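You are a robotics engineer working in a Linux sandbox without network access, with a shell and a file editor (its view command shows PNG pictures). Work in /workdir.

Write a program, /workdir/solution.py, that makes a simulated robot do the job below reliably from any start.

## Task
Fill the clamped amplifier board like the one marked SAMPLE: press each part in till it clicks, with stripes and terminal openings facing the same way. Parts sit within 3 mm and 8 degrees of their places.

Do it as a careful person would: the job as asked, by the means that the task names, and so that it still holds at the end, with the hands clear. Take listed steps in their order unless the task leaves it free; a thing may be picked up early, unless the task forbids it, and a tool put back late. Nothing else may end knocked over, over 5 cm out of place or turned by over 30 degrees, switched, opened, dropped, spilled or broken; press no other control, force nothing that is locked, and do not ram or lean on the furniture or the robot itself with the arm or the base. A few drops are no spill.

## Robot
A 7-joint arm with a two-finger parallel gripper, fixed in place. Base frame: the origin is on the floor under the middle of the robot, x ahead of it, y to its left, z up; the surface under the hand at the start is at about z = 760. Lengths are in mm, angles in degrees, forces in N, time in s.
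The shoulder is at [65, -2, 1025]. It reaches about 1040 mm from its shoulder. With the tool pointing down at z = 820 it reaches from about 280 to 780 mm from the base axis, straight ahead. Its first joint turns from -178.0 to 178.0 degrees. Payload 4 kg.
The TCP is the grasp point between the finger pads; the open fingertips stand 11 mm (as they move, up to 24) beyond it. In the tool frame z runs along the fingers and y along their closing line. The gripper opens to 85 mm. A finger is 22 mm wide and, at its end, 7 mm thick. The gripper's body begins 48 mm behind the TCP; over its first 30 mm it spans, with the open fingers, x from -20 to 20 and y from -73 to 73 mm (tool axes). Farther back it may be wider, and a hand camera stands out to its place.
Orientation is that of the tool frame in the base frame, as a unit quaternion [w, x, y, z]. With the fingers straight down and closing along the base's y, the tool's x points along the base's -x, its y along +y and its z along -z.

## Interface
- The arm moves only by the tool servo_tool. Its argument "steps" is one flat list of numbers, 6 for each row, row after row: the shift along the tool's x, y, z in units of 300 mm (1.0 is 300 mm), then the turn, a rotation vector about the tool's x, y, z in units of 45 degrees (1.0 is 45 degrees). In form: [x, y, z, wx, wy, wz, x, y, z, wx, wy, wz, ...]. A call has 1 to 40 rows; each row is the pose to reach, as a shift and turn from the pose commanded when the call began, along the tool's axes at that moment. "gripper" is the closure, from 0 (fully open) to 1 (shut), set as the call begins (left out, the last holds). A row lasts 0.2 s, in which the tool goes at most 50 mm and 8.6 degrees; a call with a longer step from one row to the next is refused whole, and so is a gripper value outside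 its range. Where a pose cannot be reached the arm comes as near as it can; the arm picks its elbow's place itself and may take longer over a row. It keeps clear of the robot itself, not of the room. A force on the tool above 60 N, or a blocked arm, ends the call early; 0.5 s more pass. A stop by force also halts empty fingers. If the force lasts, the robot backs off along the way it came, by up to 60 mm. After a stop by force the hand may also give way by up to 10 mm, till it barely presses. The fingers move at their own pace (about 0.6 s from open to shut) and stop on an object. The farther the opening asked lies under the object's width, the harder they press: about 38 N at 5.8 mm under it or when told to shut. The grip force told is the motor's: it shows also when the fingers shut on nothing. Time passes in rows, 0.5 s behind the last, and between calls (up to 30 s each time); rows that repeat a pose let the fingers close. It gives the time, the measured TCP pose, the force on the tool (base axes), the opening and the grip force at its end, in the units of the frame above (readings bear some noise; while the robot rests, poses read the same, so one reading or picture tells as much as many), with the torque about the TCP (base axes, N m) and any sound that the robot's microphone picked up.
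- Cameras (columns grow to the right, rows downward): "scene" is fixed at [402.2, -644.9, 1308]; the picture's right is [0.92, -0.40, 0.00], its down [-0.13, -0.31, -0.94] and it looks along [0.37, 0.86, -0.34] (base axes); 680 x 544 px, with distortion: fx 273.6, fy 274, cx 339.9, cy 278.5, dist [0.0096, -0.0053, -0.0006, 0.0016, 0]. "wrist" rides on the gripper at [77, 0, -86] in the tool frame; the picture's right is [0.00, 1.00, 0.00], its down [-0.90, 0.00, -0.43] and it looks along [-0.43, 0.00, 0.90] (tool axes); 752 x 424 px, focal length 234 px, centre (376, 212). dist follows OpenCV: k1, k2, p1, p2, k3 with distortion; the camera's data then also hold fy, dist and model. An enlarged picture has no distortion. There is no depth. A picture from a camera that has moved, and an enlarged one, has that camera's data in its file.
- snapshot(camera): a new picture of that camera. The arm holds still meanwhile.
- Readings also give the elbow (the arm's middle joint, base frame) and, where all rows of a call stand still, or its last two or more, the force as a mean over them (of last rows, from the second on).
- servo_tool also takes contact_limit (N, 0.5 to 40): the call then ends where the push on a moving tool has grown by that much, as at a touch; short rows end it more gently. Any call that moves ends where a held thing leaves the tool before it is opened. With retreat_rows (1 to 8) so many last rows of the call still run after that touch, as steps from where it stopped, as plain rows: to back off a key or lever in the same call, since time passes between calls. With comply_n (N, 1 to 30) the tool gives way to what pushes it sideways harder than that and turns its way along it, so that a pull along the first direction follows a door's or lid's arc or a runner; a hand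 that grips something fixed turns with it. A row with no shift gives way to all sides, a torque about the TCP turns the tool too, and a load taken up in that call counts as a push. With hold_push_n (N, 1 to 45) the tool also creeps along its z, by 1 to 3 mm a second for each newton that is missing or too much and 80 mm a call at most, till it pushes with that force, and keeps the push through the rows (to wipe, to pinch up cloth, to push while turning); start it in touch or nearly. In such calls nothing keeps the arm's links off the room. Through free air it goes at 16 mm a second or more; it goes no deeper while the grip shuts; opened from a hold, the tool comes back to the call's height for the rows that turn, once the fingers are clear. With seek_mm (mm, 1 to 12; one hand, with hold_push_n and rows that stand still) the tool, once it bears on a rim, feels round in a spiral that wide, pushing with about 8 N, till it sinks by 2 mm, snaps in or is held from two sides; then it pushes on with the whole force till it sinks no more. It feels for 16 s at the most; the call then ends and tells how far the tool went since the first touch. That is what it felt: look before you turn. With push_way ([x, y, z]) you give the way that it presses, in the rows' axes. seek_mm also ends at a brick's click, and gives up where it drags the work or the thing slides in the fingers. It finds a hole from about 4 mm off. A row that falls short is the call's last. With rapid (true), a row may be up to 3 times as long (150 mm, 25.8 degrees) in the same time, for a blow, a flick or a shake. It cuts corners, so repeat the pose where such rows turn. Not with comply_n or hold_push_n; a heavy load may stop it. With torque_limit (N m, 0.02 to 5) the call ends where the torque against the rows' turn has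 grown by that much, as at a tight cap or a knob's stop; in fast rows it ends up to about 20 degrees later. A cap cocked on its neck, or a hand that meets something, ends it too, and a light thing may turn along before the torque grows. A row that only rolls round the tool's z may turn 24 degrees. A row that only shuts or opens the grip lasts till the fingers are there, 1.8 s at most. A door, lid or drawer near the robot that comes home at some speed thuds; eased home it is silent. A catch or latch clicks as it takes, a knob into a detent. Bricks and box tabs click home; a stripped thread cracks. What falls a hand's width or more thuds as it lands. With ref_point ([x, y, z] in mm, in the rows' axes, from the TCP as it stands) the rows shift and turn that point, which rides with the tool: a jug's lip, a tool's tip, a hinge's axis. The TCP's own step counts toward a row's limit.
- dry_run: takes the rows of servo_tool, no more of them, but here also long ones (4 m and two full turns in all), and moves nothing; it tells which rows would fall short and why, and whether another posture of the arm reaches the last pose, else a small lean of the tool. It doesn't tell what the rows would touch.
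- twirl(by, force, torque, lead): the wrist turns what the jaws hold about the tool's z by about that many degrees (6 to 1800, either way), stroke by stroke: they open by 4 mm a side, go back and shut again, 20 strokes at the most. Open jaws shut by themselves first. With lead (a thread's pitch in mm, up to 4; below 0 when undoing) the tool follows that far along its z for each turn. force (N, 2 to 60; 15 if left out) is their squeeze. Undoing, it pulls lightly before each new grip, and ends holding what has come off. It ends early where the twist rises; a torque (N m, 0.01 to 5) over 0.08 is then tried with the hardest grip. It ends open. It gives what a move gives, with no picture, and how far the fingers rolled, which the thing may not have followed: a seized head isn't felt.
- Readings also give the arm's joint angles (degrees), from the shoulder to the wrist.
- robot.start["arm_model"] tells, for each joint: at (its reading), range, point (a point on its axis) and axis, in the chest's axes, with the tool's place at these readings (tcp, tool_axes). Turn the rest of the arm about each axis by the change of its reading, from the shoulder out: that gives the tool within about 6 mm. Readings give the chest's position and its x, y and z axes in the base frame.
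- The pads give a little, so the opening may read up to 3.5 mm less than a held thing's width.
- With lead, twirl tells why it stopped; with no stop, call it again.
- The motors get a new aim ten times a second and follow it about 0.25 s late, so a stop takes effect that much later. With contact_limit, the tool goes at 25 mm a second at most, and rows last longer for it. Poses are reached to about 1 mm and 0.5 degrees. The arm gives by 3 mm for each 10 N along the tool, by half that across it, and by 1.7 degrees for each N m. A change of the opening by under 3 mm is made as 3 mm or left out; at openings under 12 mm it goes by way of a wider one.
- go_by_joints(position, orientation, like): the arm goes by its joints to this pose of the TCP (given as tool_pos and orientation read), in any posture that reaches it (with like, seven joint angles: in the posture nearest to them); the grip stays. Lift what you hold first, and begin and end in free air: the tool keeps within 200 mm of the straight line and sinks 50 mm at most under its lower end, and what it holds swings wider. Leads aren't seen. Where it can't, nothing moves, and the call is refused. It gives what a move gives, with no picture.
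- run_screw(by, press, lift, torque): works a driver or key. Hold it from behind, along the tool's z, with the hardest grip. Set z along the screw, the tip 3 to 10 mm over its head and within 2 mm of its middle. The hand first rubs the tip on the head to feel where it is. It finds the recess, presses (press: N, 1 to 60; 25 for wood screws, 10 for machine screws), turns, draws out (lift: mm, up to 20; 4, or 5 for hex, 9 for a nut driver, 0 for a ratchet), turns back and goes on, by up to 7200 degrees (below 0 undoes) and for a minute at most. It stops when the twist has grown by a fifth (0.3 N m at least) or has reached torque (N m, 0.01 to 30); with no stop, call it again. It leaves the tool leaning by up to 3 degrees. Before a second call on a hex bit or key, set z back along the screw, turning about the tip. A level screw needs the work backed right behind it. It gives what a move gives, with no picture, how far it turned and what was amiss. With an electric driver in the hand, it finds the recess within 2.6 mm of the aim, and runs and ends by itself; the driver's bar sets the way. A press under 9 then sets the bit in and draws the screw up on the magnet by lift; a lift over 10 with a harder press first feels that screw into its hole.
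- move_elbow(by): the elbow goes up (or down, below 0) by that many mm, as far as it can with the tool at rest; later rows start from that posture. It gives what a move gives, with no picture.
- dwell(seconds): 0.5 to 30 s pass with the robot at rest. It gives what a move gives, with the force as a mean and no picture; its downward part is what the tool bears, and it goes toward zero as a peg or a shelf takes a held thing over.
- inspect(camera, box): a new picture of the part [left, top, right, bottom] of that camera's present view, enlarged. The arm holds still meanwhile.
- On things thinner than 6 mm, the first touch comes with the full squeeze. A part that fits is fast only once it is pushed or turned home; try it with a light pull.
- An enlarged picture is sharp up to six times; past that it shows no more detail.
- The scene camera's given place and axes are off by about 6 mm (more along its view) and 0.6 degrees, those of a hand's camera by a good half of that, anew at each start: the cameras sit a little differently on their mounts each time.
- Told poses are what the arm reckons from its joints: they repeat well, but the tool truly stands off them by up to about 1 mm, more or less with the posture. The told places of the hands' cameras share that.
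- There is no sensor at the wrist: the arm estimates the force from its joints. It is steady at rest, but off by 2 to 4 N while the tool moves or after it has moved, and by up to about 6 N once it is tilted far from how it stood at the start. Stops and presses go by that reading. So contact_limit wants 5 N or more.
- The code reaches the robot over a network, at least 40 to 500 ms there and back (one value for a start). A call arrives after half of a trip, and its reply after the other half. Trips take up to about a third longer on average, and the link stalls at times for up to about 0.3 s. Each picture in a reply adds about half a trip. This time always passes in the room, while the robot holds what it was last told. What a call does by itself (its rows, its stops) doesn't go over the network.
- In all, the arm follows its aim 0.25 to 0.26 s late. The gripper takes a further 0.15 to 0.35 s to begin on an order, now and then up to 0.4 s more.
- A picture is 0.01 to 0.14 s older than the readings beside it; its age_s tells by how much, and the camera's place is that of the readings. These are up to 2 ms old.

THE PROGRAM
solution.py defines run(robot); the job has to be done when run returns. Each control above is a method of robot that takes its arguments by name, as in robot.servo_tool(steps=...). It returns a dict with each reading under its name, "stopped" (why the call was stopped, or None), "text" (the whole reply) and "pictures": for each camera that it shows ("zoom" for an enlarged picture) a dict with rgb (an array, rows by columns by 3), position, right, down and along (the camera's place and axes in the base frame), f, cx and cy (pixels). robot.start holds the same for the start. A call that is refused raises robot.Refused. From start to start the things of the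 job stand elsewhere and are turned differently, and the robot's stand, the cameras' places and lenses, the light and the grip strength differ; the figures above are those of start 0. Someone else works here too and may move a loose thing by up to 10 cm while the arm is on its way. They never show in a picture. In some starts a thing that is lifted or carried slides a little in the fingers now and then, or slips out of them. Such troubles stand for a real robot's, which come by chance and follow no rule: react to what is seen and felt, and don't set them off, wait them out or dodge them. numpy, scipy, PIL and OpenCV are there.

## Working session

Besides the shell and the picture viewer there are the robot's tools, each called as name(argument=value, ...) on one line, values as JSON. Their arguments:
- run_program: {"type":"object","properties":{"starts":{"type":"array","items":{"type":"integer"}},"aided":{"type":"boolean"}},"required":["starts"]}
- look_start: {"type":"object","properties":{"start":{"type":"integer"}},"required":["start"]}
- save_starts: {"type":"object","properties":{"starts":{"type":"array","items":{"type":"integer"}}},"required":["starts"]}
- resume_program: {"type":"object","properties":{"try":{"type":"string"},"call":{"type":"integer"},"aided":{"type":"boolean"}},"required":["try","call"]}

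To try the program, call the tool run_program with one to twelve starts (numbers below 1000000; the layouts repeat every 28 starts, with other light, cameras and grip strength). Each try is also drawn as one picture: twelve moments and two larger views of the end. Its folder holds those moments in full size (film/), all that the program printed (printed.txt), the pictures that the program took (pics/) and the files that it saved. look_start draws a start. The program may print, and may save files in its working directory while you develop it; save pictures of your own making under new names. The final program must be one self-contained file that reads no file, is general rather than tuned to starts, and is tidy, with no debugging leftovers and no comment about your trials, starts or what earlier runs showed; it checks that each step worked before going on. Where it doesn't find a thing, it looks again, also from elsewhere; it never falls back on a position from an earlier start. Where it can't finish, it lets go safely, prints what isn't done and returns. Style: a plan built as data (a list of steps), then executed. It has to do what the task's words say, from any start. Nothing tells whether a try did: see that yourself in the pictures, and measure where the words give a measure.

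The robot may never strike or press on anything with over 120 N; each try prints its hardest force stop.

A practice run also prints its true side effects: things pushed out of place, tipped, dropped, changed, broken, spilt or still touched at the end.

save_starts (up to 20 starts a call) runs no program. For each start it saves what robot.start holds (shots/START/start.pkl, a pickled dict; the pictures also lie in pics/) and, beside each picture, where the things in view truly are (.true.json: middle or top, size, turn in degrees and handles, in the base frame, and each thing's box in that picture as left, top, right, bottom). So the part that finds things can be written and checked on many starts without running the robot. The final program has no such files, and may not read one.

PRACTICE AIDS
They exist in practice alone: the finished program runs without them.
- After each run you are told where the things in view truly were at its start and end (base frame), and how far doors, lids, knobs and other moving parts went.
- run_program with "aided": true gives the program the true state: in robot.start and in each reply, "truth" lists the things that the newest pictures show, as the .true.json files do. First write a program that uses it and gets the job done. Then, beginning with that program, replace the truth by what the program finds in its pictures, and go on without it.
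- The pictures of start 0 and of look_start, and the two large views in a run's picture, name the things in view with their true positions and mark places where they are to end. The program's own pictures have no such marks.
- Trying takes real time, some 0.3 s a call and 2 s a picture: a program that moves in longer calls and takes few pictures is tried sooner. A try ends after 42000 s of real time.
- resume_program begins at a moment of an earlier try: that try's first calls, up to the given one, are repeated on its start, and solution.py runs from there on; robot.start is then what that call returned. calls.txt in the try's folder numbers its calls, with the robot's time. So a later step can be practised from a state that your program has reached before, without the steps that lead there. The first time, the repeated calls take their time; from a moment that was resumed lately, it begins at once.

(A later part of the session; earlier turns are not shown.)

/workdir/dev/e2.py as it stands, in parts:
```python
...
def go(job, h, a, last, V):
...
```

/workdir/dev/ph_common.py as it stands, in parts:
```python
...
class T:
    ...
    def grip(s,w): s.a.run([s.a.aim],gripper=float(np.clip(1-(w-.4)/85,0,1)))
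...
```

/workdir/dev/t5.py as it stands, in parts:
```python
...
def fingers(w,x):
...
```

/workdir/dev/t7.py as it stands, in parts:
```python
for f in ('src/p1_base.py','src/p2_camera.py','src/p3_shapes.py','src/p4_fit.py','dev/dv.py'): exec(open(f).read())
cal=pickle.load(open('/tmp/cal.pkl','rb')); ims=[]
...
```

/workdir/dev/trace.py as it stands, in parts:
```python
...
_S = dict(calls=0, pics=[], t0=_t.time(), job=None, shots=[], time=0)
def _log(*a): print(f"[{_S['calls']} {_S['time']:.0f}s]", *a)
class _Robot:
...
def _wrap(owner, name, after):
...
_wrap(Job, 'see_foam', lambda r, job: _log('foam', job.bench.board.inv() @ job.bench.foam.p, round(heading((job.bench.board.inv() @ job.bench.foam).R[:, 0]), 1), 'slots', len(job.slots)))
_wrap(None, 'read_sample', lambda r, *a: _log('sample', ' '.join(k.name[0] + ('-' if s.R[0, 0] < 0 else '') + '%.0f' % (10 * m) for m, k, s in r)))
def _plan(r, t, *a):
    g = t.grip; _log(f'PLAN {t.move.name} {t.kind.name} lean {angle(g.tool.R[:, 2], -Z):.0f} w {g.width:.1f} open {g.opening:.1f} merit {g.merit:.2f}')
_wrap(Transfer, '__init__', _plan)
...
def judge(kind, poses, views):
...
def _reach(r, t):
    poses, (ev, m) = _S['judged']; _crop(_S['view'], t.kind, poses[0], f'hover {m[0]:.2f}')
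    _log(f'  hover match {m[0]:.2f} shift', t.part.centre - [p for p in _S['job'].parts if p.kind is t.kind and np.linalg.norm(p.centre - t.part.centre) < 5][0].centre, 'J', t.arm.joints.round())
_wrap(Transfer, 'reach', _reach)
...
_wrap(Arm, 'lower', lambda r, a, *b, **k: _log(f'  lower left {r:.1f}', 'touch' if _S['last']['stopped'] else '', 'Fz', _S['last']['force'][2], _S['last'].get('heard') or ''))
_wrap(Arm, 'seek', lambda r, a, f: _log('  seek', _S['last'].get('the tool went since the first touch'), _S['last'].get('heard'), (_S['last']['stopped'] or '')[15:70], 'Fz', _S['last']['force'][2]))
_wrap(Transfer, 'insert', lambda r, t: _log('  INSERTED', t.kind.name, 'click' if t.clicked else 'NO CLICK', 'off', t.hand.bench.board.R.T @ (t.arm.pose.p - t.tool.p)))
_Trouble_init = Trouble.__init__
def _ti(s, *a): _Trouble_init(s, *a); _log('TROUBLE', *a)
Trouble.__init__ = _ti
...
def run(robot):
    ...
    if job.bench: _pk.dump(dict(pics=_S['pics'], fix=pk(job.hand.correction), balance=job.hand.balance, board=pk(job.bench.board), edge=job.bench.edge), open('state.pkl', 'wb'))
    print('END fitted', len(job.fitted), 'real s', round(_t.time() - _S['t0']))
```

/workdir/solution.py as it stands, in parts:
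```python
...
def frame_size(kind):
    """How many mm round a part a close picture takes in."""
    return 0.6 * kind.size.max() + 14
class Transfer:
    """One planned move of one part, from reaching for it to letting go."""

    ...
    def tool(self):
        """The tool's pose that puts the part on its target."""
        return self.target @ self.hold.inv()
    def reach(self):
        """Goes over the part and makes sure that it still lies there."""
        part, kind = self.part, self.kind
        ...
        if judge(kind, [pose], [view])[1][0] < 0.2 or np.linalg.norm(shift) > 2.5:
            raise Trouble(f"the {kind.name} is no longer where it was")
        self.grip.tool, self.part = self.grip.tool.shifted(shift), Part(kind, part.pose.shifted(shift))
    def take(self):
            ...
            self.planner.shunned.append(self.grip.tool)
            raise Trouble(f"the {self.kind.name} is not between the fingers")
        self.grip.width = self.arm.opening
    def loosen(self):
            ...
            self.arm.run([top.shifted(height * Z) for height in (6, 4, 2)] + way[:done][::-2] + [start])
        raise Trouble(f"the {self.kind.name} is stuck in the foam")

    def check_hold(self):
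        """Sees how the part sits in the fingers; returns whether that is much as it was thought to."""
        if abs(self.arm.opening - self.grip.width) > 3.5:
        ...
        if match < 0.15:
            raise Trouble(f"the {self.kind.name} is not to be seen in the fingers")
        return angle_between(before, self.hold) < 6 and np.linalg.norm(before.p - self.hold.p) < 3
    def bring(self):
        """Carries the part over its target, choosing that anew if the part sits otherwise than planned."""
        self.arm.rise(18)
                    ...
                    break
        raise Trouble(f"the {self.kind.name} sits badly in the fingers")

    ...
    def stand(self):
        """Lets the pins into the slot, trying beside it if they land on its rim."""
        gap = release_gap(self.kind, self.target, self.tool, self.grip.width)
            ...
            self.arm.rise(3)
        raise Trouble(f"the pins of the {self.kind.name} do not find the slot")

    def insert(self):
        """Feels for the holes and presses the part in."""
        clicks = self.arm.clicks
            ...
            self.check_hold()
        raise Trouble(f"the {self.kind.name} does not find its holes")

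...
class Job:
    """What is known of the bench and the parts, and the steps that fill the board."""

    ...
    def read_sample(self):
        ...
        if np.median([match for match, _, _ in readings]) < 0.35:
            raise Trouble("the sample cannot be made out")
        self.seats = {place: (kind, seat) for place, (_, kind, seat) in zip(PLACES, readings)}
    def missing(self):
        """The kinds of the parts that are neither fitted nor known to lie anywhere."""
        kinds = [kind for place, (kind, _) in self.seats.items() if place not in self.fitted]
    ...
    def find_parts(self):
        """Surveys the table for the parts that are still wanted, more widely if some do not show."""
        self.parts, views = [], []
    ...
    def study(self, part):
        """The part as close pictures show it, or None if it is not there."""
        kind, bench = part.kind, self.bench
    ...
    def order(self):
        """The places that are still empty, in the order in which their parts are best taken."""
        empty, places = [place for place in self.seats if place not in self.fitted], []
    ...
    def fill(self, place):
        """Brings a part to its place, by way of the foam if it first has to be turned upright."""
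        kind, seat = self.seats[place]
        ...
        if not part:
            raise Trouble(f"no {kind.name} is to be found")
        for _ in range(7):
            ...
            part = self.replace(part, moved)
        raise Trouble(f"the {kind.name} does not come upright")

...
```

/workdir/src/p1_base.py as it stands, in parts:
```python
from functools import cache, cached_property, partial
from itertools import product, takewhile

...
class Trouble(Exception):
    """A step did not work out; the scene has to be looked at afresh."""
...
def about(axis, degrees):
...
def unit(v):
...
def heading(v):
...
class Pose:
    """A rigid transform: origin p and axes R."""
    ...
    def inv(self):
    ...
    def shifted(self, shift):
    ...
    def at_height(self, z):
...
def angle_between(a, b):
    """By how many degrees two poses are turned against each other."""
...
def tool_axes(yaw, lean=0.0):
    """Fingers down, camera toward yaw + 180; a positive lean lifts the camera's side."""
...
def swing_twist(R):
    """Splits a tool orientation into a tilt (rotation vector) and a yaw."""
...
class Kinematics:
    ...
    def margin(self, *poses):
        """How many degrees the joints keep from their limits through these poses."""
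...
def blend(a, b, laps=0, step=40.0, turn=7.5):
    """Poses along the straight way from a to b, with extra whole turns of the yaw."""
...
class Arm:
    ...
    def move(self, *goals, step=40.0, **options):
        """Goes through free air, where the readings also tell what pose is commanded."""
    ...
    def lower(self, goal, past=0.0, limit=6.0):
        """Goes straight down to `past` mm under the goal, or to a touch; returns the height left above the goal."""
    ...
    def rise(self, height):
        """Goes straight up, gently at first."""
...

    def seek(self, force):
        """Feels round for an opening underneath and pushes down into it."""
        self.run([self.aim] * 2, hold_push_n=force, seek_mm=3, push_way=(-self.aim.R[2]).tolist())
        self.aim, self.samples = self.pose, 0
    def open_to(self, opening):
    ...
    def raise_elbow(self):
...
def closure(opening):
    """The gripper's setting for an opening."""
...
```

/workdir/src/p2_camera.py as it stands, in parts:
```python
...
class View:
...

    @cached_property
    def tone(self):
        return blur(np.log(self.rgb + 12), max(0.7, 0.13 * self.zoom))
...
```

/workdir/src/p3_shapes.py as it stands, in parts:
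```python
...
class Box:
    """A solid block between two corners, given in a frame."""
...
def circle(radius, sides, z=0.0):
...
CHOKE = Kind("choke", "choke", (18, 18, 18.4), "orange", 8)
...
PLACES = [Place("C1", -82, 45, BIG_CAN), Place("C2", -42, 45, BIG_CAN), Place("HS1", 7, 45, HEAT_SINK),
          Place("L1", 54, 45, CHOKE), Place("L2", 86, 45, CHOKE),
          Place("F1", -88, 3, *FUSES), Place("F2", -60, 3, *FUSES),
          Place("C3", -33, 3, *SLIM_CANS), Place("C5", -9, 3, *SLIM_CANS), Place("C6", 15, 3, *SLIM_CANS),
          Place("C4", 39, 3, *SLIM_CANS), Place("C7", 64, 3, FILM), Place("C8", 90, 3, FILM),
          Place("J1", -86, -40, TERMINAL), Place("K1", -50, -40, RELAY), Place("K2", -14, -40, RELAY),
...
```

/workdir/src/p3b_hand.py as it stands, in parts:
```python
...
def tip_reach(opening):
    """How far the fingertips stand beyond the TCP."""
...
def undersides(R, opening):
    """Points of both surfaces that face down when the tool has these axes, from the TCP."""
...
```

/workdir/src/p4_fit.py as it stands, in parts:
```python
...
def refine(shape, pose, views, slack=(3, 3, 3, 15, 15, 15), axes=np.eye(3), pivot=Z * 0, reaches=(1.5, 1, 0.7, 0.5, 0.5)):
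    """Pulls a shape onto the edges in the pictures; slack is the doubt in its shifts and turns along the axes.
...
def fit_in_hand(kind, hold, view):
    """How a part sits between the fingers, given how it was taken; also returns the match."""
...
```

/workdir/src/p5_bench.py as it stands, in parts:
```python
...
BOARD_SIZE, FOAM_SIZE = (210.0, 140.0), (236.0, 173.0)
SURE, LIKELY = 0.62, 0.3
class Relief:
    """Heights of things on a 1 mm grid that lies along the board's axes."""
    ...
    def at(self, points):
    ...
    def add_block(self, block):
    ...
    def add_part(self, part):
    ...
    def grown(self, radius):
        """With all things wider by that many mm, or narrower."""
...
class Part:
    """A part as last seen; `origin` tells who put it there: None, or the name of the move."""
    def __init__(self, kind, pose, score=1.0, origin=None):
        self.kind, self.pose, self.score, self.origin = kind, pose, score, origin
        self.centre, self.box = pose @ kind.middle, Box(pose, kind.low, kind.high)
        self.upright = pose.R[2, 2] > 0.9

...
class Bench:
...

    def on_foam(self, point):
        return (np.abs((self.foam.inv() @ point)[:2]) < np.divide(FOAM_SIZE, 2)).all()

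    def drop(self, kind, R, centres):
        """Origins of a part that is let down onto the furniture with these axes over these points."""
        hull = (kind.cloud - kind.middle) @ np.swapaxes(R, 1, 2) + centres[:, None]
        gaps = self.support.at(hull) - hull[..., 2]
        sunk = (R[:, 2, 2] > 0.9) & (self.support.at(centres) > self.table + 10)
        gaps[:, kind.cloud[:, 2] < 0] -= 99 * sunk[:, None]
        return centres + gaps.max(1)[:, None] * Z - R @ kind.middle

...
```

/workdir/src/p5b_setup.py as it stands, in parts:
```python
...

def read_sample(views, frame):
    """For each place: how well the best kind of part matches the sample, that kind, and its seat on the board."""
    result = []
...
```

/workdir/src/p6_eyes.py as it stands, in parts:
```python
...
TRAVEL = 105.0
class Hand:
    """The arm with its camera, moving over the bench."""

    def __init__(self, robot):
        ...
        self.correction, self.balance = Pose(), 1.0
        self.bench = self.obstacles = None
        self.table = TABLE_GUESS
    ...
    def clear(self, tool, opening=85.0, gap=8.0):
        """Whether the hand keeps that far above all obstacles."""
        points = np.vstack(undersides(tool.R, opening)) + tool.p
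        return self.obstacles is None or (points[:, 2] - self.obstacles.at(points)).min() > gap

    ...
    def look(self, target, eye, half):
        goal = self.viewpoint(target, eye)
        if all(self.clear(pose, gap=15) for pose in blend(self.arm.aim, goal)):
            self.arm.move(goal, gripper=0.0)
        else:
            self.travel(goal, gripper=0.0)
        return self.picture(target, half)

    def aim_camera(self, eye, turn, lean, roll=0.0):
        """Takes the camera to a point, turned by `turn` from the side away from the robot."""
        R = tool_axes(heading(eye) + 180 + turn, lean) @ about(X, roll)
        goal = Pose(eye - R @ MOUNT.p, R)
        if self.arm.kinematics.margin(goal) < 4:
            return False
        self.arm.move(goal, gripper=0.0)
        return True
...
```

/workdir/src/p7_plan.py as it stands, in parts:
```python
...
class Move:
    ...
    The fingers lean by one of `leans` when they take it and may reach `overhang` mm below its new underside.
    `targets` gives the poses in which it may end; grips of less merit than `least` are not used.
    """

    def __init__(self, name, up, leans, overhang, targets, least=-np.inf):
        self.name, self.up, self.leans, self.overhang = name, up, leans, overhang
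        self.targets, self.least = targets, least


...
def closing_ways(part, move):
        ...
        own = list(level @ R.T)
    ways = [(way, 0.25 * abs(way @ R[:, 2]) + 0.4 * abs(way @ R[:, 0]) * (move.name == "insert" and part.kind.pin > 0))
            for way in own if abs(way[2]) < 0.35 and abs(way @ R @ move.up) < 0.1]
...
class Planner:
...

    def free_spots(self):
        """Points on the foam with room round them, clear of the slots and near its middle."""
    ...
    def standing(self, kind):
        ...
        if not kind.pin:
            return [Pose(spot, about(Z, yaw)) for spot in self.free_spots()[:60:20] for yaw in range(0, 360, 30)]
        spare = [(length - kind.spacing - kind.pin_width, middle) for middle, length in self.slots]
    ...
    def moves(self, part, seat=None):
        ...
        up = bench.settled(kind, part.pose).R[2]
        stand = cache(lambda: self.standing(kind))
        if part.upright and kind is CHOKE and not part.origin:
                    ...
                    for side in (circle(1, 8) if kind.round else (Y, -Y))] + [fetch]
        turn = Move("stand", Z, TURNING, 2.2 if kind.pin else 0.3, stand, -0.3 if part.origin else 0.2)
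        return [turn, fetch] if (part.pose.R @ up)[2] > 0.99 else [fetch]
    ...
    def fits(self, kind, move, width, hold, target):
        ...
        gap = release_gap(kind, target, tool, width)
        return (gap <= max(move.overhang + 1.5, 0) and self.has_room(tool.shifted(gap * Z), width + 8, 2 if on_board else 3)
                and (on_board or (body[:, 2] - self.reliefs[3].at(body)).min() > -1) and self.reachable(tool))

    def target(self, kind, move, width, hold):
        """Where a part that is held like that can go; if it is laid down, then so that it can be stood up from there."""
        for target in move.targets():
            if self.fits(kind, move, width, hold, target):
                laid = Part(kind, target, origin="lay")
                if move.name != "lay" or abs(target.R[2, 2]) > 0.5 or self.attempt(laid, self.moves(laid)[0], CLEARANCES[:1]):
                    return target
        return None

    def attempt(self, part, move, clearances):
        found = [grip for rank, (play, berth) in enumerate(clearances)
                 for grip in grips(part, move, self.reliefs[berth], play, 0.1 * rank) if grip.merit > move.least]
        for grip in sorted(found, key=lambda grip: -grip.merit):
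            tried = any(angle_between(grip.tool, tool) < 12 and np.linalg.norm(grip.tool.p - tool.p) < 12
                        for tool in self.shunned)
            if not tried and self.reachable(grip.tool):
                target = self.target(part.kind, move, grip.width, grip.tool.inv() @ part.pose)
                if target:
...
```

```bash
cd /workdir
python - <<'EOF'
import re
def sub(f,a,b,n=1):
    s=open(f).read(); assert s.count(a)>=1,(f,a); open(f,'w').write(s.replace(a,b) if n==0 else s.replace(a,b,n))
f='src/p6_eyes.py'
sub(f,'''    """The arm with its camera, moving over the bench."""
''','''    """The arm with its camera, moving over the bench; `load` outlines what it holds, in the tool frame."""
''')
sub(f,"self.bench = self.obstacles = None","self.bench = self.obstacles = self.load = None")
sub(f,'''        """Whether the hand keeps that far above all obstacles."""
        points = np.vstack(undersides(tool.R, opening)) + tool.p
''','''        """Whether the hand and its load keep that far above all obstacles."""
        points = np.vstack(undersides(tool.R, opening)) + tool.p
        if self.load is not None:
            points = np.vstack([points, tool @ self.load])
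''')
sub(f,'''        goal = self.viewpoint(target, eye)
        if all(self.clear(pose, gap=15) for pose in blend(self.arm.aim, goal)):
            self.arm.move(goal, gripper=0.0)
        else:
            self.travel(goal, gripper=0.0)
        return self.picture(target, half)
''','''        goal = self.viewpoint(target, eye)
        direct = all(self.clear(pose, gap=15) for pose in blend(self.arm.aim, goal))
        (self.arm.move if direct else self.travel)(goal, gripper=float(self.load is not None))
        return self.picture(target, half)

    def get_clear(self):
        """Rises from wherever the hand is and points the fingers down, as far as the arm will go."""
        arm = self.arm
        for height in (12, 30):
            arm.run(blend(arm.aim, arm.aim.shifted(height * Z), step=6))
        upright = Pose(arm.aim.p, tool_axes(swing_twist(arm.aim.R)[1]))
        arm.run(blend(arm.aim, upright.at_height(max(arm.aim.p[2], self.table + TRAVEL + 30))))
        arm.aim, arm.samples = arm.pose, 0
''')
f='src/p5_bench.py'
sub(f,'''    def on_foam(self, point):
        return (np.abs((self.foam.inv() @ point)[:2]) < np.divide(FOAM_SIZE, 2)).all()
''','''    def on_foam(self, point):
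        return (np.abs((self.foam.inv() @ point)[:2]) < np.divide(FOAM_SIZE, 2)).all()

    def on_board(self, point):
        return (np.abs((self.board.inv() @ point)[:2]) < np.divide(BOARD_SIZE, 2)).all()

    def may_hold(self, part):
        """Whether the part's pins may be wedged in the foam."""
        return bool(part.kind.pin) and not part.origin and any(map(self.on_foam, part.pose @ part.kind.tips))
''')
f='src/p7_plan.py'
sub(f,'''    `targets` gives the poses in which it may end; grips of less merit than `least` are not used.
    """

    def __init__(self, name, up, leans, overhang, targets, least=-np.inf):
        self.name, self.up, self.leans, self.overhang = name, up, leans, overhang
        self.targets, self.least = targets, least
''','''    `targets` asks a planner for the poses in which it may end; grips of less merit than `least` are not used.
    A part that has to be levered out has a `seam`, along which the jaws best close.
    """

    def __init__(self, name, up, leans, overhang, targets, least=-np.inf, seam=None):
        self.name, self.up, self.leans, self.overhang = name, up, leans, overhang
        self.targets, self.least, self.seam = targets, least, seam
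''')
sub(f,'''    ways = [(way, 0.25 * abs(way @ R[:, 2])''','''    if move.seam is not None:
        return [(way, 0.6 * (1 - abs(way @ move.seam))) for way in own if abs(way[2]) < 0.35]
    ways = [(way, 0.25 * abs(way @ R[:, 2])''')
sub(f,'''    def free_spots(self):''','''    @cached_property
    def free_spots(self):''')
sub(f,"self.free_spots()","self.free_spots",0)
s=open(f).read()
a=s.index("        stand = cache(lambda"); b=s.index("        turn = Move(\"stand\"")
s=s[:a]+'''        stand = partial(Planner.standing, kind=kind)
        if part.upright:
            seam, overhang = (bench.foam.R[:, 1], -0.5) if bench.may_hold(part) else (None, -3)
            if kind is CHOKE and not part.origin:
                return [Move("stand", Z, (-30, -22), overhang, stand, seam=seam)]
            turns = (0,) if kind.keyed else range(0, 360, 180 if kind.pin else 30)
            seats = [bench.board @ seat @ Pose(R=about(Z, turn)) for turn in turns]
            return [Move("insert", Z, (0,) if kind.pin else (0, 15, -15), overhang, lambda _: seats, 0.3, seam),
                    Move("stand", Z, (0, 15, -15, 30, 45), overhang if kind.pin else -0.5, stand, seam=seam)]
        fetch = Move("lay", up, (0, 15, -15, 30, -30, 45, 60), -0.3, partial(Planner.lying, part=part, up=up))
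        if up[2] < -0.9:
            return [Move("lay", side, (-45, -35, -28, 45, 55), 0.5, partial(Planner.lying, part=part, up=side), -0.1)
                    for side in (circle(1, 8) if kind.round else (Y, -Y))] + [fetch]
'''+s[b:]
s=s.replace("for target in move.targets():","for target in move.targets(self):")
s=s.replace('''        return (gap <= max(move.overhang + 1.5, 0) and self.has_room(tool.shifted(gap * Z), width + 8, 2 if on_board else 3)
                and (on_board or (body[:, 2] - self.reliefs[3].at(body)).min() > -1) and self.reachable(tool))
''','''        return (gap <= max(move.overhang + 1.5, 0) and self.has_room(tool.shifted(gap * Z), width + 8, 2 if on_board else 3)
                and (body[:, 2] - self.reliefs[0 if on_board else 3].at(body)).min() > -1 and self.reachable(tool))

    def levers(self, part, tool, width):
        """Ways of tilting the hand over a finger's outer edge, so that it holds the foam down as the pins come out."""
        level, ways = self.bench.foam.p[2], []
        for side in unit(np.outer((1, -1), tool.R[:, 1] * [1, 1, 0])):
            pivot, way = np.r_[(part.centre + side * (width / 2 + 3))[:2], level], []
            for tilt in range(2, 46, 2):
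                tilted = Pose(pivot, about(np.cross(Z, side), tilt)) @ Pose(-pivot) @ tool
                tilted = tilted.at_height(level + 0.1 - undersides(tilted.R, width)[0][:, 2].min())
                if not self.has_room(tilted, width, 1) or self.kinematics.margin(tilted, tilted.shifted(10 * Z)) < 4:
                    break
                way.append(tilted.shifted(-min(0.2 * tilt, 3) * Z))
            ways.append(way)
        return sorted((way for way in ways if len(way) > 16), key=lambda way: -len(way))
''')
s=s.replace('''            if not tried and self.reachable(grip.tool):
''','''            if not tried and self.reachable(grip.tool) and (move.seam is None or self.levers(part, grip.tool, grip.width)):
''')
s+='''
    def pressing(self, part):
        """A pose of the shut fingers on top of a part."""
        top = part.pose @ ((part.kind.height + tip_reach(0)) * Z)
        for yaw in (0, 180, 90, -90, 45, -45, 135, -135):
            tool = Pose(top, tool_axes(heading(part.pose.R[:, 0]) + yaw))
            if self.has_room(tool.shifted(-3 * Z), 0, 2) and self.reachable(tool):
                return tool
        raise Trouble(f"there is no room to press the {part.kind.name}")
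'''
open(f,'w').write(s)
EOF
cat > src/p8_job.py <<'EOF'


# ---------------------------------------------------------------- carrying out a move

HOVER = 20.0
PUSH = 45.0


def frame_size(kind):
    """How many mm round a part a close picture takes in."""
    return 0.6 * kind.size.max() + 14


class Transfer:
    """One planned move of one part, from reaching for it to letting go."""

    def __init__(self, job, part, seat):
        self.job, self.hand, self.arm, self.part, self.kind = job, job.hand, job.arm, part, part.kind
        self.planner = job.planner(part)
        self.move, self.grip, self.target = self.planner.plan(part, seat)
        self.hold, self.clicked = None, False
        self.steps = [self.reach, self.take, *[self.loosen] * job.bench.may_hold(part), self.bring,
                      getattr(self, self.move.name), self.release]

    @property
    def tool(self):
        """The tool's pose that puts the part on its target."""
        return self.target @ self.hold.inv()

    def shun(self, reason):
        self.job.shunned.append(self.grip.tool)
        return Trouble(f"the {self.kind.name} {reason}")

    def reach(self):
        """Goes over the part and makes sure that it still lies there."""
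        part, kind = self.part, self.kind
        self.arm.raise_elbow()
        self.hand.travel(self.grip.tool.shifted(30 * Z), gripper=closure(self.grip.opening))
        view = self.hand.picture(part.centre, frame_size(kind))
        spin = 0.01 if kind.round and abs(part.pose.R[2, 2]) > 0.9 else 3
        pose = refine(kind.fine, part.pose, [view], (1.5, 1.5, 0.05, 0.01, 0.01, spin), pivot=kind.middle)[0]
        shift = pose @ kind.middle - part.centre
        if judge(kind, [pose], [view])[1][0] < 0.2 or np.linalg.norm(shift) > 2.5:
            raise self.shun("is no longer where it was")
        self.grip.tool = self.grip.tool.shifted(shift)
        self.part = self.job.replace(part, Part(kind, part.pose.shifted(shift), origin=part.origin))

    def take(self):
        if self.arm.lower(self.grip.tool, limit=7) > 2:
            raise self.shun("has something in the fingers' way")
        self.arm.run([self.arm.aim], gripper=1.0)
        if not min(self.kind.size) - 3.5 < self.arm.opening < self.grip.width + 2.5:
            raise self.shun("is not between the fingers")
        self.hold, self.grip.width = self.arm.aim.inv() @ self.part.pose, self.arm.opening
        self.hand.load = self.hold @ self.kind.cloud

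    def loosen(self):
        """Draws the pins out of the foam, which is light and would come along with a part that is wedged in it."""
        start, foot = self.arm.aim, np.r_[self.part.centre[:2], self.hand.bench.foam.p[2]]
        levers = self.planner.levers(self.part, start, self.grip.width)
        for way in levers if self.part.upright else [[], *levers]:
            self.arm.run(way)
            before, top = self.hand.picture(foot, 40), self.arm.aim
            self.arm.rise(8)
            if not foam_came_along(before, self.hand.picture(foot + 7 * Z, 40), foot):
                break
            self.arm.run([top.shifted(height * Z) for height in (6, 4, 2)] + way[::-2] + [start])
        else:
            self.hold = self.hand.load = None
            raise self.shun("is stuck in the foam")
        self.arm.move(start.shifted(25 * Z))
        if self.move.name != "insert":
            self.job.see_foam()
            self.planner = self.job.planner(self.part)
            self.choose_target()

    def choose_target(self):
        self.target = self.planner.target(self.kind, self.move, self.grip.width, self.hold)
        if not self.target:
            raise Trouble(f"the {self.kind.name} sits badly in the fingers")

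    def check_hold(self):
        """Sees how the part sits in the fingers; returns whether that is much as it was thought to."""
        if abs(self.arm.opening - self.grip.width) > 3.5:
            raise Trouble(f"the {self.kind.name} has slipped in the fingers")
        if self.move.name == "lay":
            return True
        view = self.hand.picture(self.arm.pose @ self.hold @ self.kind.middle, frame_size(self.kind))
        before, (self.hold, match) = self.hold, fit_in_hand(self.kind, self.hold, view)
        if match < 0.15:
            raise Trouble(f"the {self.kind.name} is not to be seen in the fingers")
        return angle_between(before, self.hold) < 6 and np.linalg.norm(before.p - self.hold.p) < 3

    def bring(self):
        """Carries the part over its target, choosing that anew if the part sits otherwise than planned."""
        self.arm.rise(18)
        for _ in range(4):
            self.hand.travel(self.tool.shifted(HOVER * Z))
            if self.check_hold():
                return
            if not self.planner.fits(self.kind, self.move, self.grip.width, self.hold, self.target):
                self.choose_target()
        raise Trouble(f"the {self.kind.name} does not sit still in the fingers")

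    def lay(self):
        self.arm.lower(self.tool, past=1.5)

    def stand(self):
        """Lets the pins into the slot, trying beside it if they land on its rim."""
        gap = release_gap(self.kind, self.target, self.tool, self.grip.width)
        for along, across in ((0, 0), (0, 1), (0, -1), (0, 2), (0, -2), (1.5, 0.5), (-1.5, -0.5), (1.5, -1.5), (-1.5, 1.5)):
            goal = self.tool.shifted(self.target.R @ [along, across, gap])
            self.arm.move(goal.shifted((9 - gap) * Z))
            if self.arm.lower(goal, past=0.3 if gap else 1.0) + gap < 4.3 or not self.kind.pin:
                return
            self.arm.rise(3)
        raise Trouble(f"the pins of the {self.kind.name} do not find the slot")

    def insert(self):
        """Feels for the holes and presses the part in."""
        clicks = self.arm.clicks
        for turn in (0, 8, -8, 16, -16) if self.kind.round else (0, 0):
            goal = self.target @ Pose(R=about(Z, turn)) @ self.hold.inv()
            self.arm.move(goal.shifted((9 if self.kind.pin else 13) * Z))
            self.arm.lower(goal, past=3)
            if self.arm.clicks == clicks:
                self.arm.seek(PUSH)
            self.clicked = self.arm.clicks > clicks
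            if self.clicked or (self.arm.pose.p - goal.p)[2] < 2.5:
                return
            self.arm.rise(12)
            self.check_hold()
        raise Trouble(f"the {self.kind.name} does not find its holes")

    def release(self):
        self.arm.open_to(max(self.arm.opening + 8, 12.5))
        self.hold = self.hand.load = None
        self.arm.rise(max(self.hand.table + TRAVEL - self.arm.aim.p[2], 25))

    def give_up(self):
        """Opens the fingers; a part that they still hold is first set down on the foam."""
        if self.hold and self.arm.opening > 1.5:
            self.hand.get_clear()
            pose = self.arm.aim @ self.hold
            spot = self.planner.free_spots[0]
            pose = pose.shifted(np.r_[(spot - pose @ self.kind.middle)[:2], spot[2] - (pose @ self.kind.body)[:, 2].min()])
            tool = self.planner.turned_into_reach(pose @ self.hold.inv(), spot)
            self.hand.travel(tool.shifted(30 * Z))
            self.arm.lower(tool, past=20)
            self.job.replace(self.part, Part(self.kind, tool @ self.hold))
        self.release()


# ---------------------------------------------------------------- the job


class Job:
    """What is known of the bench and the parts, and the steps that fill the board."""

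    def __init__(self, robot):
        self.hand = Hand(robot)
        self.arm = self.hand.arm
        self.seats, self.fitted, self.parts, self.slots, self.shunned, self.setbacks = {}, {}, [], [], [], []
        self.model = self.clutter = self.transfer = None
        self.silent = set()

    @property
    def bench(self):
        return self.hand.bench

    @property
    def known(self):
        return [*self.parts, *self.fitted.values()]

    def relief(self, without=None):
        relief = Relief(self.bench.board, np.maximum(self.bench.relief.heights, self.clutter.heights))
        relief.add_block(Box(self.model, [-120, -95, 0], [120, 75, 36]))
        for block in self.bench.pots:
            relief.add_block(block)
        for part in self.known:
            if part is not without:
                relief.add_part(part)
        return relief

    def planner(self, part):
        return Planner(self.arm.kinematics, self.bench, self.relief(part), self.slots, self.shunned)

    def replace(self, old, new):
        self.parts = [part for part in [*self.parts, new] if part and part is not old]
        self.hand.obstacles = self.relief().grown(7)
        return new

    def measure_bench(self):
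        self.model = self.hand.learn_bench()

    def read_sample(self):
        views = self.hand.look_over(self.model)
        self.model = locate_sample(views, self.model)
        readings = read_board(views, self.model)
        if np.median([match for match, _, _ in readings]) < 0.35:
            raise Trouble("the sample cannot be made out")
        self.seats = {place: (kind, seat) for place, (_, kind, seat) in zip(PLACES, readings)}

    def missing(self):
        """The kinds of the parts that are neither fitted nor known to lie anywhere."""
        kinds = [kind for place, (kind, _) in self.seats.items() if place not in self.fitted]
        for part in self.parts:
            kinds.remove(part.kind)
        return kinds

    def find_parts(self):
        """Surveys the table for the parts that are still wanted, more widely if some do not show."""
        self.parts, views = [], []
        for wide in (False, True):
            views += self.hand.survey(wide)
            corners = ((-160, self.bench.edge), (620, 250)) if wide else ((-50, self.bench.edge), (540, 190))
            leads = self.bench.find(self.missing(), views, *corners, self.known)
            self.clutter = clutter_relief(self.bench, views, [*self.parts, *(lead for lead in leads if lead.score > SURE)])
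            self.replace(None, None)
            for lead in leads:
                if lead.kind in self.missing() and not any(map(lead.overlaps, self.known)):
                    part = lead if lead.score > SURE else self.study(lead)
                    if part and not any(map(part.overlaps, self.known)):
                        self.parts.append(part)
            if not self.missing():
                break
        self.clutter = clutter_relief(self.bench, views, self.parts)
        self.replace(None, None)

    def study(self, part):
        """The part as close pictures show it, or None if it is not there."""
        kind, bench = part.kind, self.bench
        way = heading(part.pose.R[:, 1] if abs(part.pose.R[2, 2]) > 0.7 else -part.pose.R[:, 2])
        views, best = [], None
        for turn in (30, 190, -75):
            views.append(self.hand.look(part.centre, part.centre + about(Z, way + turn) @ [75, 0, 165], frame_size(kind)))
            if len(views) > 1:
                options = [bench.polish(kind, [part.pose], views)]
                if not part.origin or options[0].score < SURE:
                    options.append(bench.climb(kind, *bench.guesses(kind, part.centre, views)[1:], views))
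                best = max(options, key=lambda option: option.score)
                if best.score > SURE:
                    break
        if best.score < 0.42:
            return None
        if kind is CHOKE and part.origin == "stand" and best.upright:
            return Part(kind, Pose(best.pose.p, part.pose.R), best.score, part.origin)
        return Part(kind, best.pose, best.score, part.origin if best.upright == part.upright else None)

    def see_foam(self):
        """Where the foam now lies, with the parts on it, and its open slots."""
        before = self.bench
        view = self.hand.look(before.foam.p, before.foam @ [0, 0, 215], 110)
        self.hand.bench = Bench(before.board, self.hand.fit_foam([view], (12, 5, 2.5, 1.5, 1)), before.edge)
        self.slots = find_slots(view, self.bench.foam)
        for part in self.parts:
            if before.on_foam(part.centre):
                part.put(self.bench.foam @ before.foam.inv() @ part.pose)

    def awkwardness(self, part):
        """Parts on the board and the foam come first, as they are in the way; then those with room round them."""
        setbacks = sum(np.linalg.norm(part.centre - spot) < 12 for spot in self.setbacks)
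        if part.origin or self.bench.on_board(part.centre):
            return setbacks - 3
        if self.bench.on_foam(part.centre):
            return setbacks - 2 + (part.kind is CHOKE or not part.upright)
        around = part.centre + np.vstack([circle(part.kind.width / 2 + gap, 24) for gap in (6, 12, 20)])
        return setbacks + (self.relief(part).at(around) > self.bench.table + 2).mean()

    def order(self):
        """The places that are still empty, in the order in which their parts are best taken."""
        empty, places = [place for place in self.seats if place not in self.fitted], []
        for part in sorted(self.parts, key=self.awkwardness):
            places.append(next(place for place in empty if self.seats[place][0] is part.kind and place not in places))
        return places + [place for place in empty if place not in places]

    def locate(self, kind):
        """The handiest part of that kind, freshly seen; if it has gone, the table is searched again."""
        for search in (False, True):
            if search:
                self.find_parts()
            part = min((part for part in self.parts if part.kind is kind), key=self.awkwardness, default=None)
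            if part and part.origin != "stand":
                self.see_foam()
            if part and self.replace(part, seen := self.study(part)):
                return seen
        raise Trouble(f"no {kind.name} is to be found")

    def fill(self, place):
        """Brings a part to its place, by way of the foam if it first has to be turned upright."""
        kind, seat = self.seats[place]
        for _ in range(7):
            part = self.locate(kind)
            self.setbacks.append(part.centre)
            self.transfer = transfer = Transfer(self, part, seat)
            for step in transfer.steps:
                step()
            self.transfer = None
            self.setbacks.pop()
            moved = Part(kind, transfer.target, origin=transfer.move.name)
            if transfer.move.name == "insert":
                self.fitted[place] = moved
                self.replace(transfer.part, None)
                if not transfer.clicked:
                    self.silent.add(place)
                    self.press(place)
                return
            self.replace(transfer.part, moved)
        raise Trouble(f"the {kind.name} does not come upright")

    def press(self, place):
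        """Pushes a part home from above with the shut fingers."""
        part, clicks = self.fitted[place], self.arm.clicks
        tool = self.planner(part).pressing(part)
        self.hand.travel(tool.shifted(HOVER * Z), gripper=1.0)
        self.arm.lower(tool, past=4)
        if self.arm.clicks == clicks:
            self.arm.seek(PUSH, width=1)
        if self.arm.clicks > clicks:
            self.silent.discard(place)
        self.arm.rise(50)

    def check_board(self):
        """Compares the board with the sample; places that differ count as empty again."""
        readings = read_board(self.hand.look_over(self.bench.board), self.bench.board)
        for place, (match, kind, seat) in zip(PLACES, readings):
            wanted_kind, wanted_seat = self.seats[place]
            if place in self.fitted and (match < 0.3 or kind is not wanted_kind or angle_between(seat, wanted_seat) > 90):
                del self.fitted[place]

    def recover(self):
        """Frees the hand after a step has gone wrong."""
        transfer, self.transfer = self.transfer, None
        if transfer:
            with suppress(Trouble, self.hand.robot.Refused):
                transfer.give_up()
        with suppress(self.hand.robot.Refused):
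            self.hand.get_clear()


def execute(job, plan):
    """Works through a list of (name, action) steps, giving each a second try; returns whether all were done."""
    done = True
    for name, action in plan:
        for _ in range(2):
            try:
                action()
                break
            except (Trouble, job.hand.robot.Refused) as trouble:
                print(f"{name}: {trouble}")
                job.recover()
        else:
            done = False
    return done


def run(robot):
    job = Job(robot)
    preparation = [("measure the bench", job.measure_bench), ("read the sample", job.read_sample),
                   ("find the parts", job.find_parts)]
    if all(execute(job, [step]) for step in preparation):
        for _ in range(3):
            plan = [(f"fit {place.name}", partial(job.fill, place)) for place in job.order()]
            if plan:
                execute(job, plan + [("check the board", job.check_board)])
    job.recover()
    undone = [place.name for place in PLACES if place not in job.fitted or place in job.silent]
    print("not done: " + ", ".join(undone) if undone else "all parts have clicked in")
EOF
python - <<'EOF'
def sub(f,a,b,n=1):
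    s=open(f).read(); assert s.count(a)>=1,(f,a); open(f,'w').write(s.replace(a,b) if n==0 else s.replace(a,b,n))
sub('src/p1_base.py',"from functools","from contextlib import suppress\nfrom functools")
sub('src/p1_base.py',"from itertools import product, takewhile","from itertools import product")
sub('src/p1_base.py',"def seek(self, force):","def seek(self, force, width=3):")
sub('src/p1_base.py',"seek_mm=3,","seek_mm=width,")
sub('src/p5b_setup.py',"def read_sample(views, frame):\n    \"\"\"For each place: how well the best kind of part matches the sample, that kind, and its seat on the board.\"\"\"","def read_board(views, frame):\n    \"\"\"For each place of a board: how well the best kind of part matches there, that kind, and its seat.\"\"\"")
sub('src/p5_bench.py','''        self.kind, self.pose, self.score, self.origin = kind, pose, score, origin
        self.centre, self.box = pose @ kind.middle, Box(pose, kind.low, kind.high)
''','''        self.kind, self.score, self.origin = kind, score, origin
        self.put(pose)

    def put(self, pose):
        self.pose, self.centre, self.box = pose, pose @ self.kind.middle, Box(pose, self.kind.low, self.kind.high)
''')
sub('src/p7_plan.py','''    @cached_property
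    def free_spots''','''    def turned_into_reach(self, tool, spot):
        """The tool's pose, turned about the vertical through a spot no more than the arm needs."""
        options = [Pose(spot, about(Z, turn)) @ Pose(-spot) @ tool for turn in (0, 45, -45, 90, -90, 135, -135, 180)]
        return next((option for option in options if self.reachable(option) and self.has_room(option, 40, 3)), tool)

    @cached_property
    def free_spots''')
f='dev/trace.py'
sub(f,"_wrap(None, 'read_sample',","_wrap(None, 'read_board',")
sub(f,"_wrap(Arm, 'seek', lambda r, a, f:","_wrap(Arm, 'seek', lambda r, a, f, **k:")
sub(f,'''t.part.centre - [p for p in _S['job'].parts if p.kind is t.kind and np.linalg.norm(p.centre - t.part.centre) < 5][0].centre''','''t.part.centre - _S['centre']''')
sub(f,"    g = t.grip; _log(","    _S['centre'] = t.part.centre; g = t.grip; _log(")
sub(f,"def _ti(s, *a): _Trouble_init(s, *a); _log('TROUBLE', *a)","def _ti(s, *a): _Trouble_init(s, *a); _S['troubles'] = _S.get('troubles', []) + [f\"{_S['calls']}:{a[0]}\"]; _log('TROUBLE', *a, 'J', _S['job'].arm.joints.round())")
s=open(f).read()
s=s.replace("def _log(*a): print(f\"[{_S['calls']} {_S['time']:.0f}s]\", *a)","_LOG = open('log.txt', 'w')\ndef _log(*a): print(f\"[{_S['calls']} {_S['time']:.0f}s]\", *a, file=_LOG, flush=True)")
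s=s.replace("    print('END fitted', len(job.fitted), 'real s', round(_t.time() - _S['t0']))","    print('END fitted', len(job.fitted), 'real s', round(_t.time() - _S['t0']), 'troubles', len(_S.get('troubles', [])))")
open(f,'w').write(s)
EOF
dev/build.sh dev/trace.py
```

```text
(no output)
```

run_program(starts=[6])

```text
start 6: the program ran to its end; ended at 6735 s after 3620 calls; force stops 0; side effects: pcb choke on the floor; fuse was pushed out of place; picture: runs/022_start6/film.png
truly, at the start (base frame, mm): red plug fuse middle [747.0, 135.0, 763.0], turned -39.0 degrees; blue plug fuse middle [657.0, 146.0, 763.0], turned -109.0 degrees; yellow film capacitor middle [435.0, 332.0, 765.0], turned -116.0 degrees; yellow film capacitor middle [496.0, 173.0, 765.0], turned -46.0 degrees; grey terminal block middle [340.0, 321.0, 766.0], turned -75.0 degrees; grey terminal block middle [714.0, 98.0, 766.0], turned 143.0 degrees; orange relay middle [526.0, 246.0, 780.0], turned -135.0 degrees; orange relay middle [421.0, 226.0, 768.0], turned 82.0 degrees; copper choke middle [508.0, 278.0, 780.0], turned 71.0 degrees; copper choke middle [693.0, 178.0, 769.0], turned -66.0 degrees; slim green capacitor middle [535.0, 159.0, 766.0], turned 78.0 degrees; slim green capacitor middle [459.0, 197.0, 766.0], turned -114.0 degrees; slim purple capacitor middle [497.0, 479.0, 766.0], turned -63.0 degrees; slim purple capacitor middle [628.0, 96.0, 766.0], turned -59.0 degrees; heat sink middle [729.0, 219.0, 771.0], turned -123.0 degrees; large black capacitor middle [517.0, 412.0, 772.0], turned 135.0 degrees
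truly, at the end (base frame, mm): red plug fuse middle [517.0, 325.0, 776.0], turned -47.0 degrees; blue plug fuse middle [559.0, 249.0, 776.0], turned 6.0 degrees; yellow film capacitor middle [673.0, 288.0, 778.0], turned 141.0 degrees; yellow film capacitor middle [427.0, 429.0, 787.0], turned 135.0 degrees; grey terminal block middle [563.0, 284.0, 779.0], turned -2.0 degrees; grey terminal block middle [290.0, 504.0, 788.0], turned -45.0 degrees; orange relay middle [316.0, 479.0, 788.0], turned 135.0 degrees; orange relay middle [341.0, 453.0, 788.0], turned -45.0 degrees; copper choke middle [540.0, 280.0, 784.0], turned -6.0 degrees; slim green capacitor middle [358.0, 497.0, 790.0], turned -44.0 degrees; slim green capacitor middle [595.0, 280.0, 780.0], turned 1.0 degrees; slim purple capacitor middle [392.0, 463.0, 790.0], turned -48.0 degrees; heat sink middle [701.0, 346.0, 780.0], turned -48.0 degrees; large black capacitor middle [382.0, 533.0, 798.0], turned -47.0 degrees; large black capacitor middle [353.0, 562.0, 798.0], turned -44.0 degrees; ribbed silver knob middle [391.0, 404.0, 803.0], turned -59.0 degrees
 its way: it fell short
check the board: the arm was stopped on its way: it fell short
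fit C1: the arm was stopped on its way: it fell short
fit C1: the arm could not rise: it fell short
fit F1: there is no room to take the red fuse
fit F1: there is no room to take the red fuse
fit C3: the green capacitor has something in the fingers' way
fit C3: the green capacitor has something in the fingers' way
fit F2: the arm was stopped on its way: stopped in row 24: the held thing left the tool; the commanded pose is now the measured one
fit F2: the blue fuse sits badly in the fingers
fit J2: the terminal block is not to be seen in the fingers
fit J2: the terminal block is not to be seen in the fingers
fit L2: the arm was stopped on its way: stopped in row 6: the held thing left the tool; the commanded pose is now the measured one
fit L2: the choke does not sit still in the fingers
fit C6: the purple capacitor has something in the fingers' way
fit C8: the arm was stopped on its way: stopped in row 12: the held thing left the tool; the commanded pose is now the measured one
fit C8: the arm was stopped on its way: it fell short
fit C4: the green capacitor does not sit still in the fingers
fit C4: the green capacitor sits badly in the fingers
fit HS1: there is no room to take the heat sink
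fit HS1: there is no room to take the heat sink
fit J2: the terminal block is not to be seen in the fingers
fit J2: the arm was stopped on its way: stopped in row 4: the held thing left the tool; the commanded pose is now the measured one
fit C8: the arm was stopped on its way: it fell short
fit C8: the film capacitor has something in the fingers' way
fit L1: the choke has something in the fingers' way
fit L1: the choke does not find its holes
fit F1: the red fuse sits badly in the fingers
fit F1: there is no room to take the red fuse
fit F2: there is no room to take the blue fuse
fit F2: the arm was stopped on its way: it fell short
fit C3: the green capacitor sits badly in the fingers
fit C4: the green capacitor sits badly in the fingers
fit C4: the green capacitor sits badly in the fingers
fit HS1: there is no room to take the heat sink
fit HS1: there is no room to take the heat sink
fit L2: the choke has something in the fingers' way
fit L2: the choke has something in the fingers' way
fit C5: there is no room to take the purple capacitor
fit C5: there is no room to take the purple capacitor
not done: HS1, L1, L2, F1, F2, C5, C4, C8, J2, VOL
END fitted 10 real s 9210 troubles 71
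```

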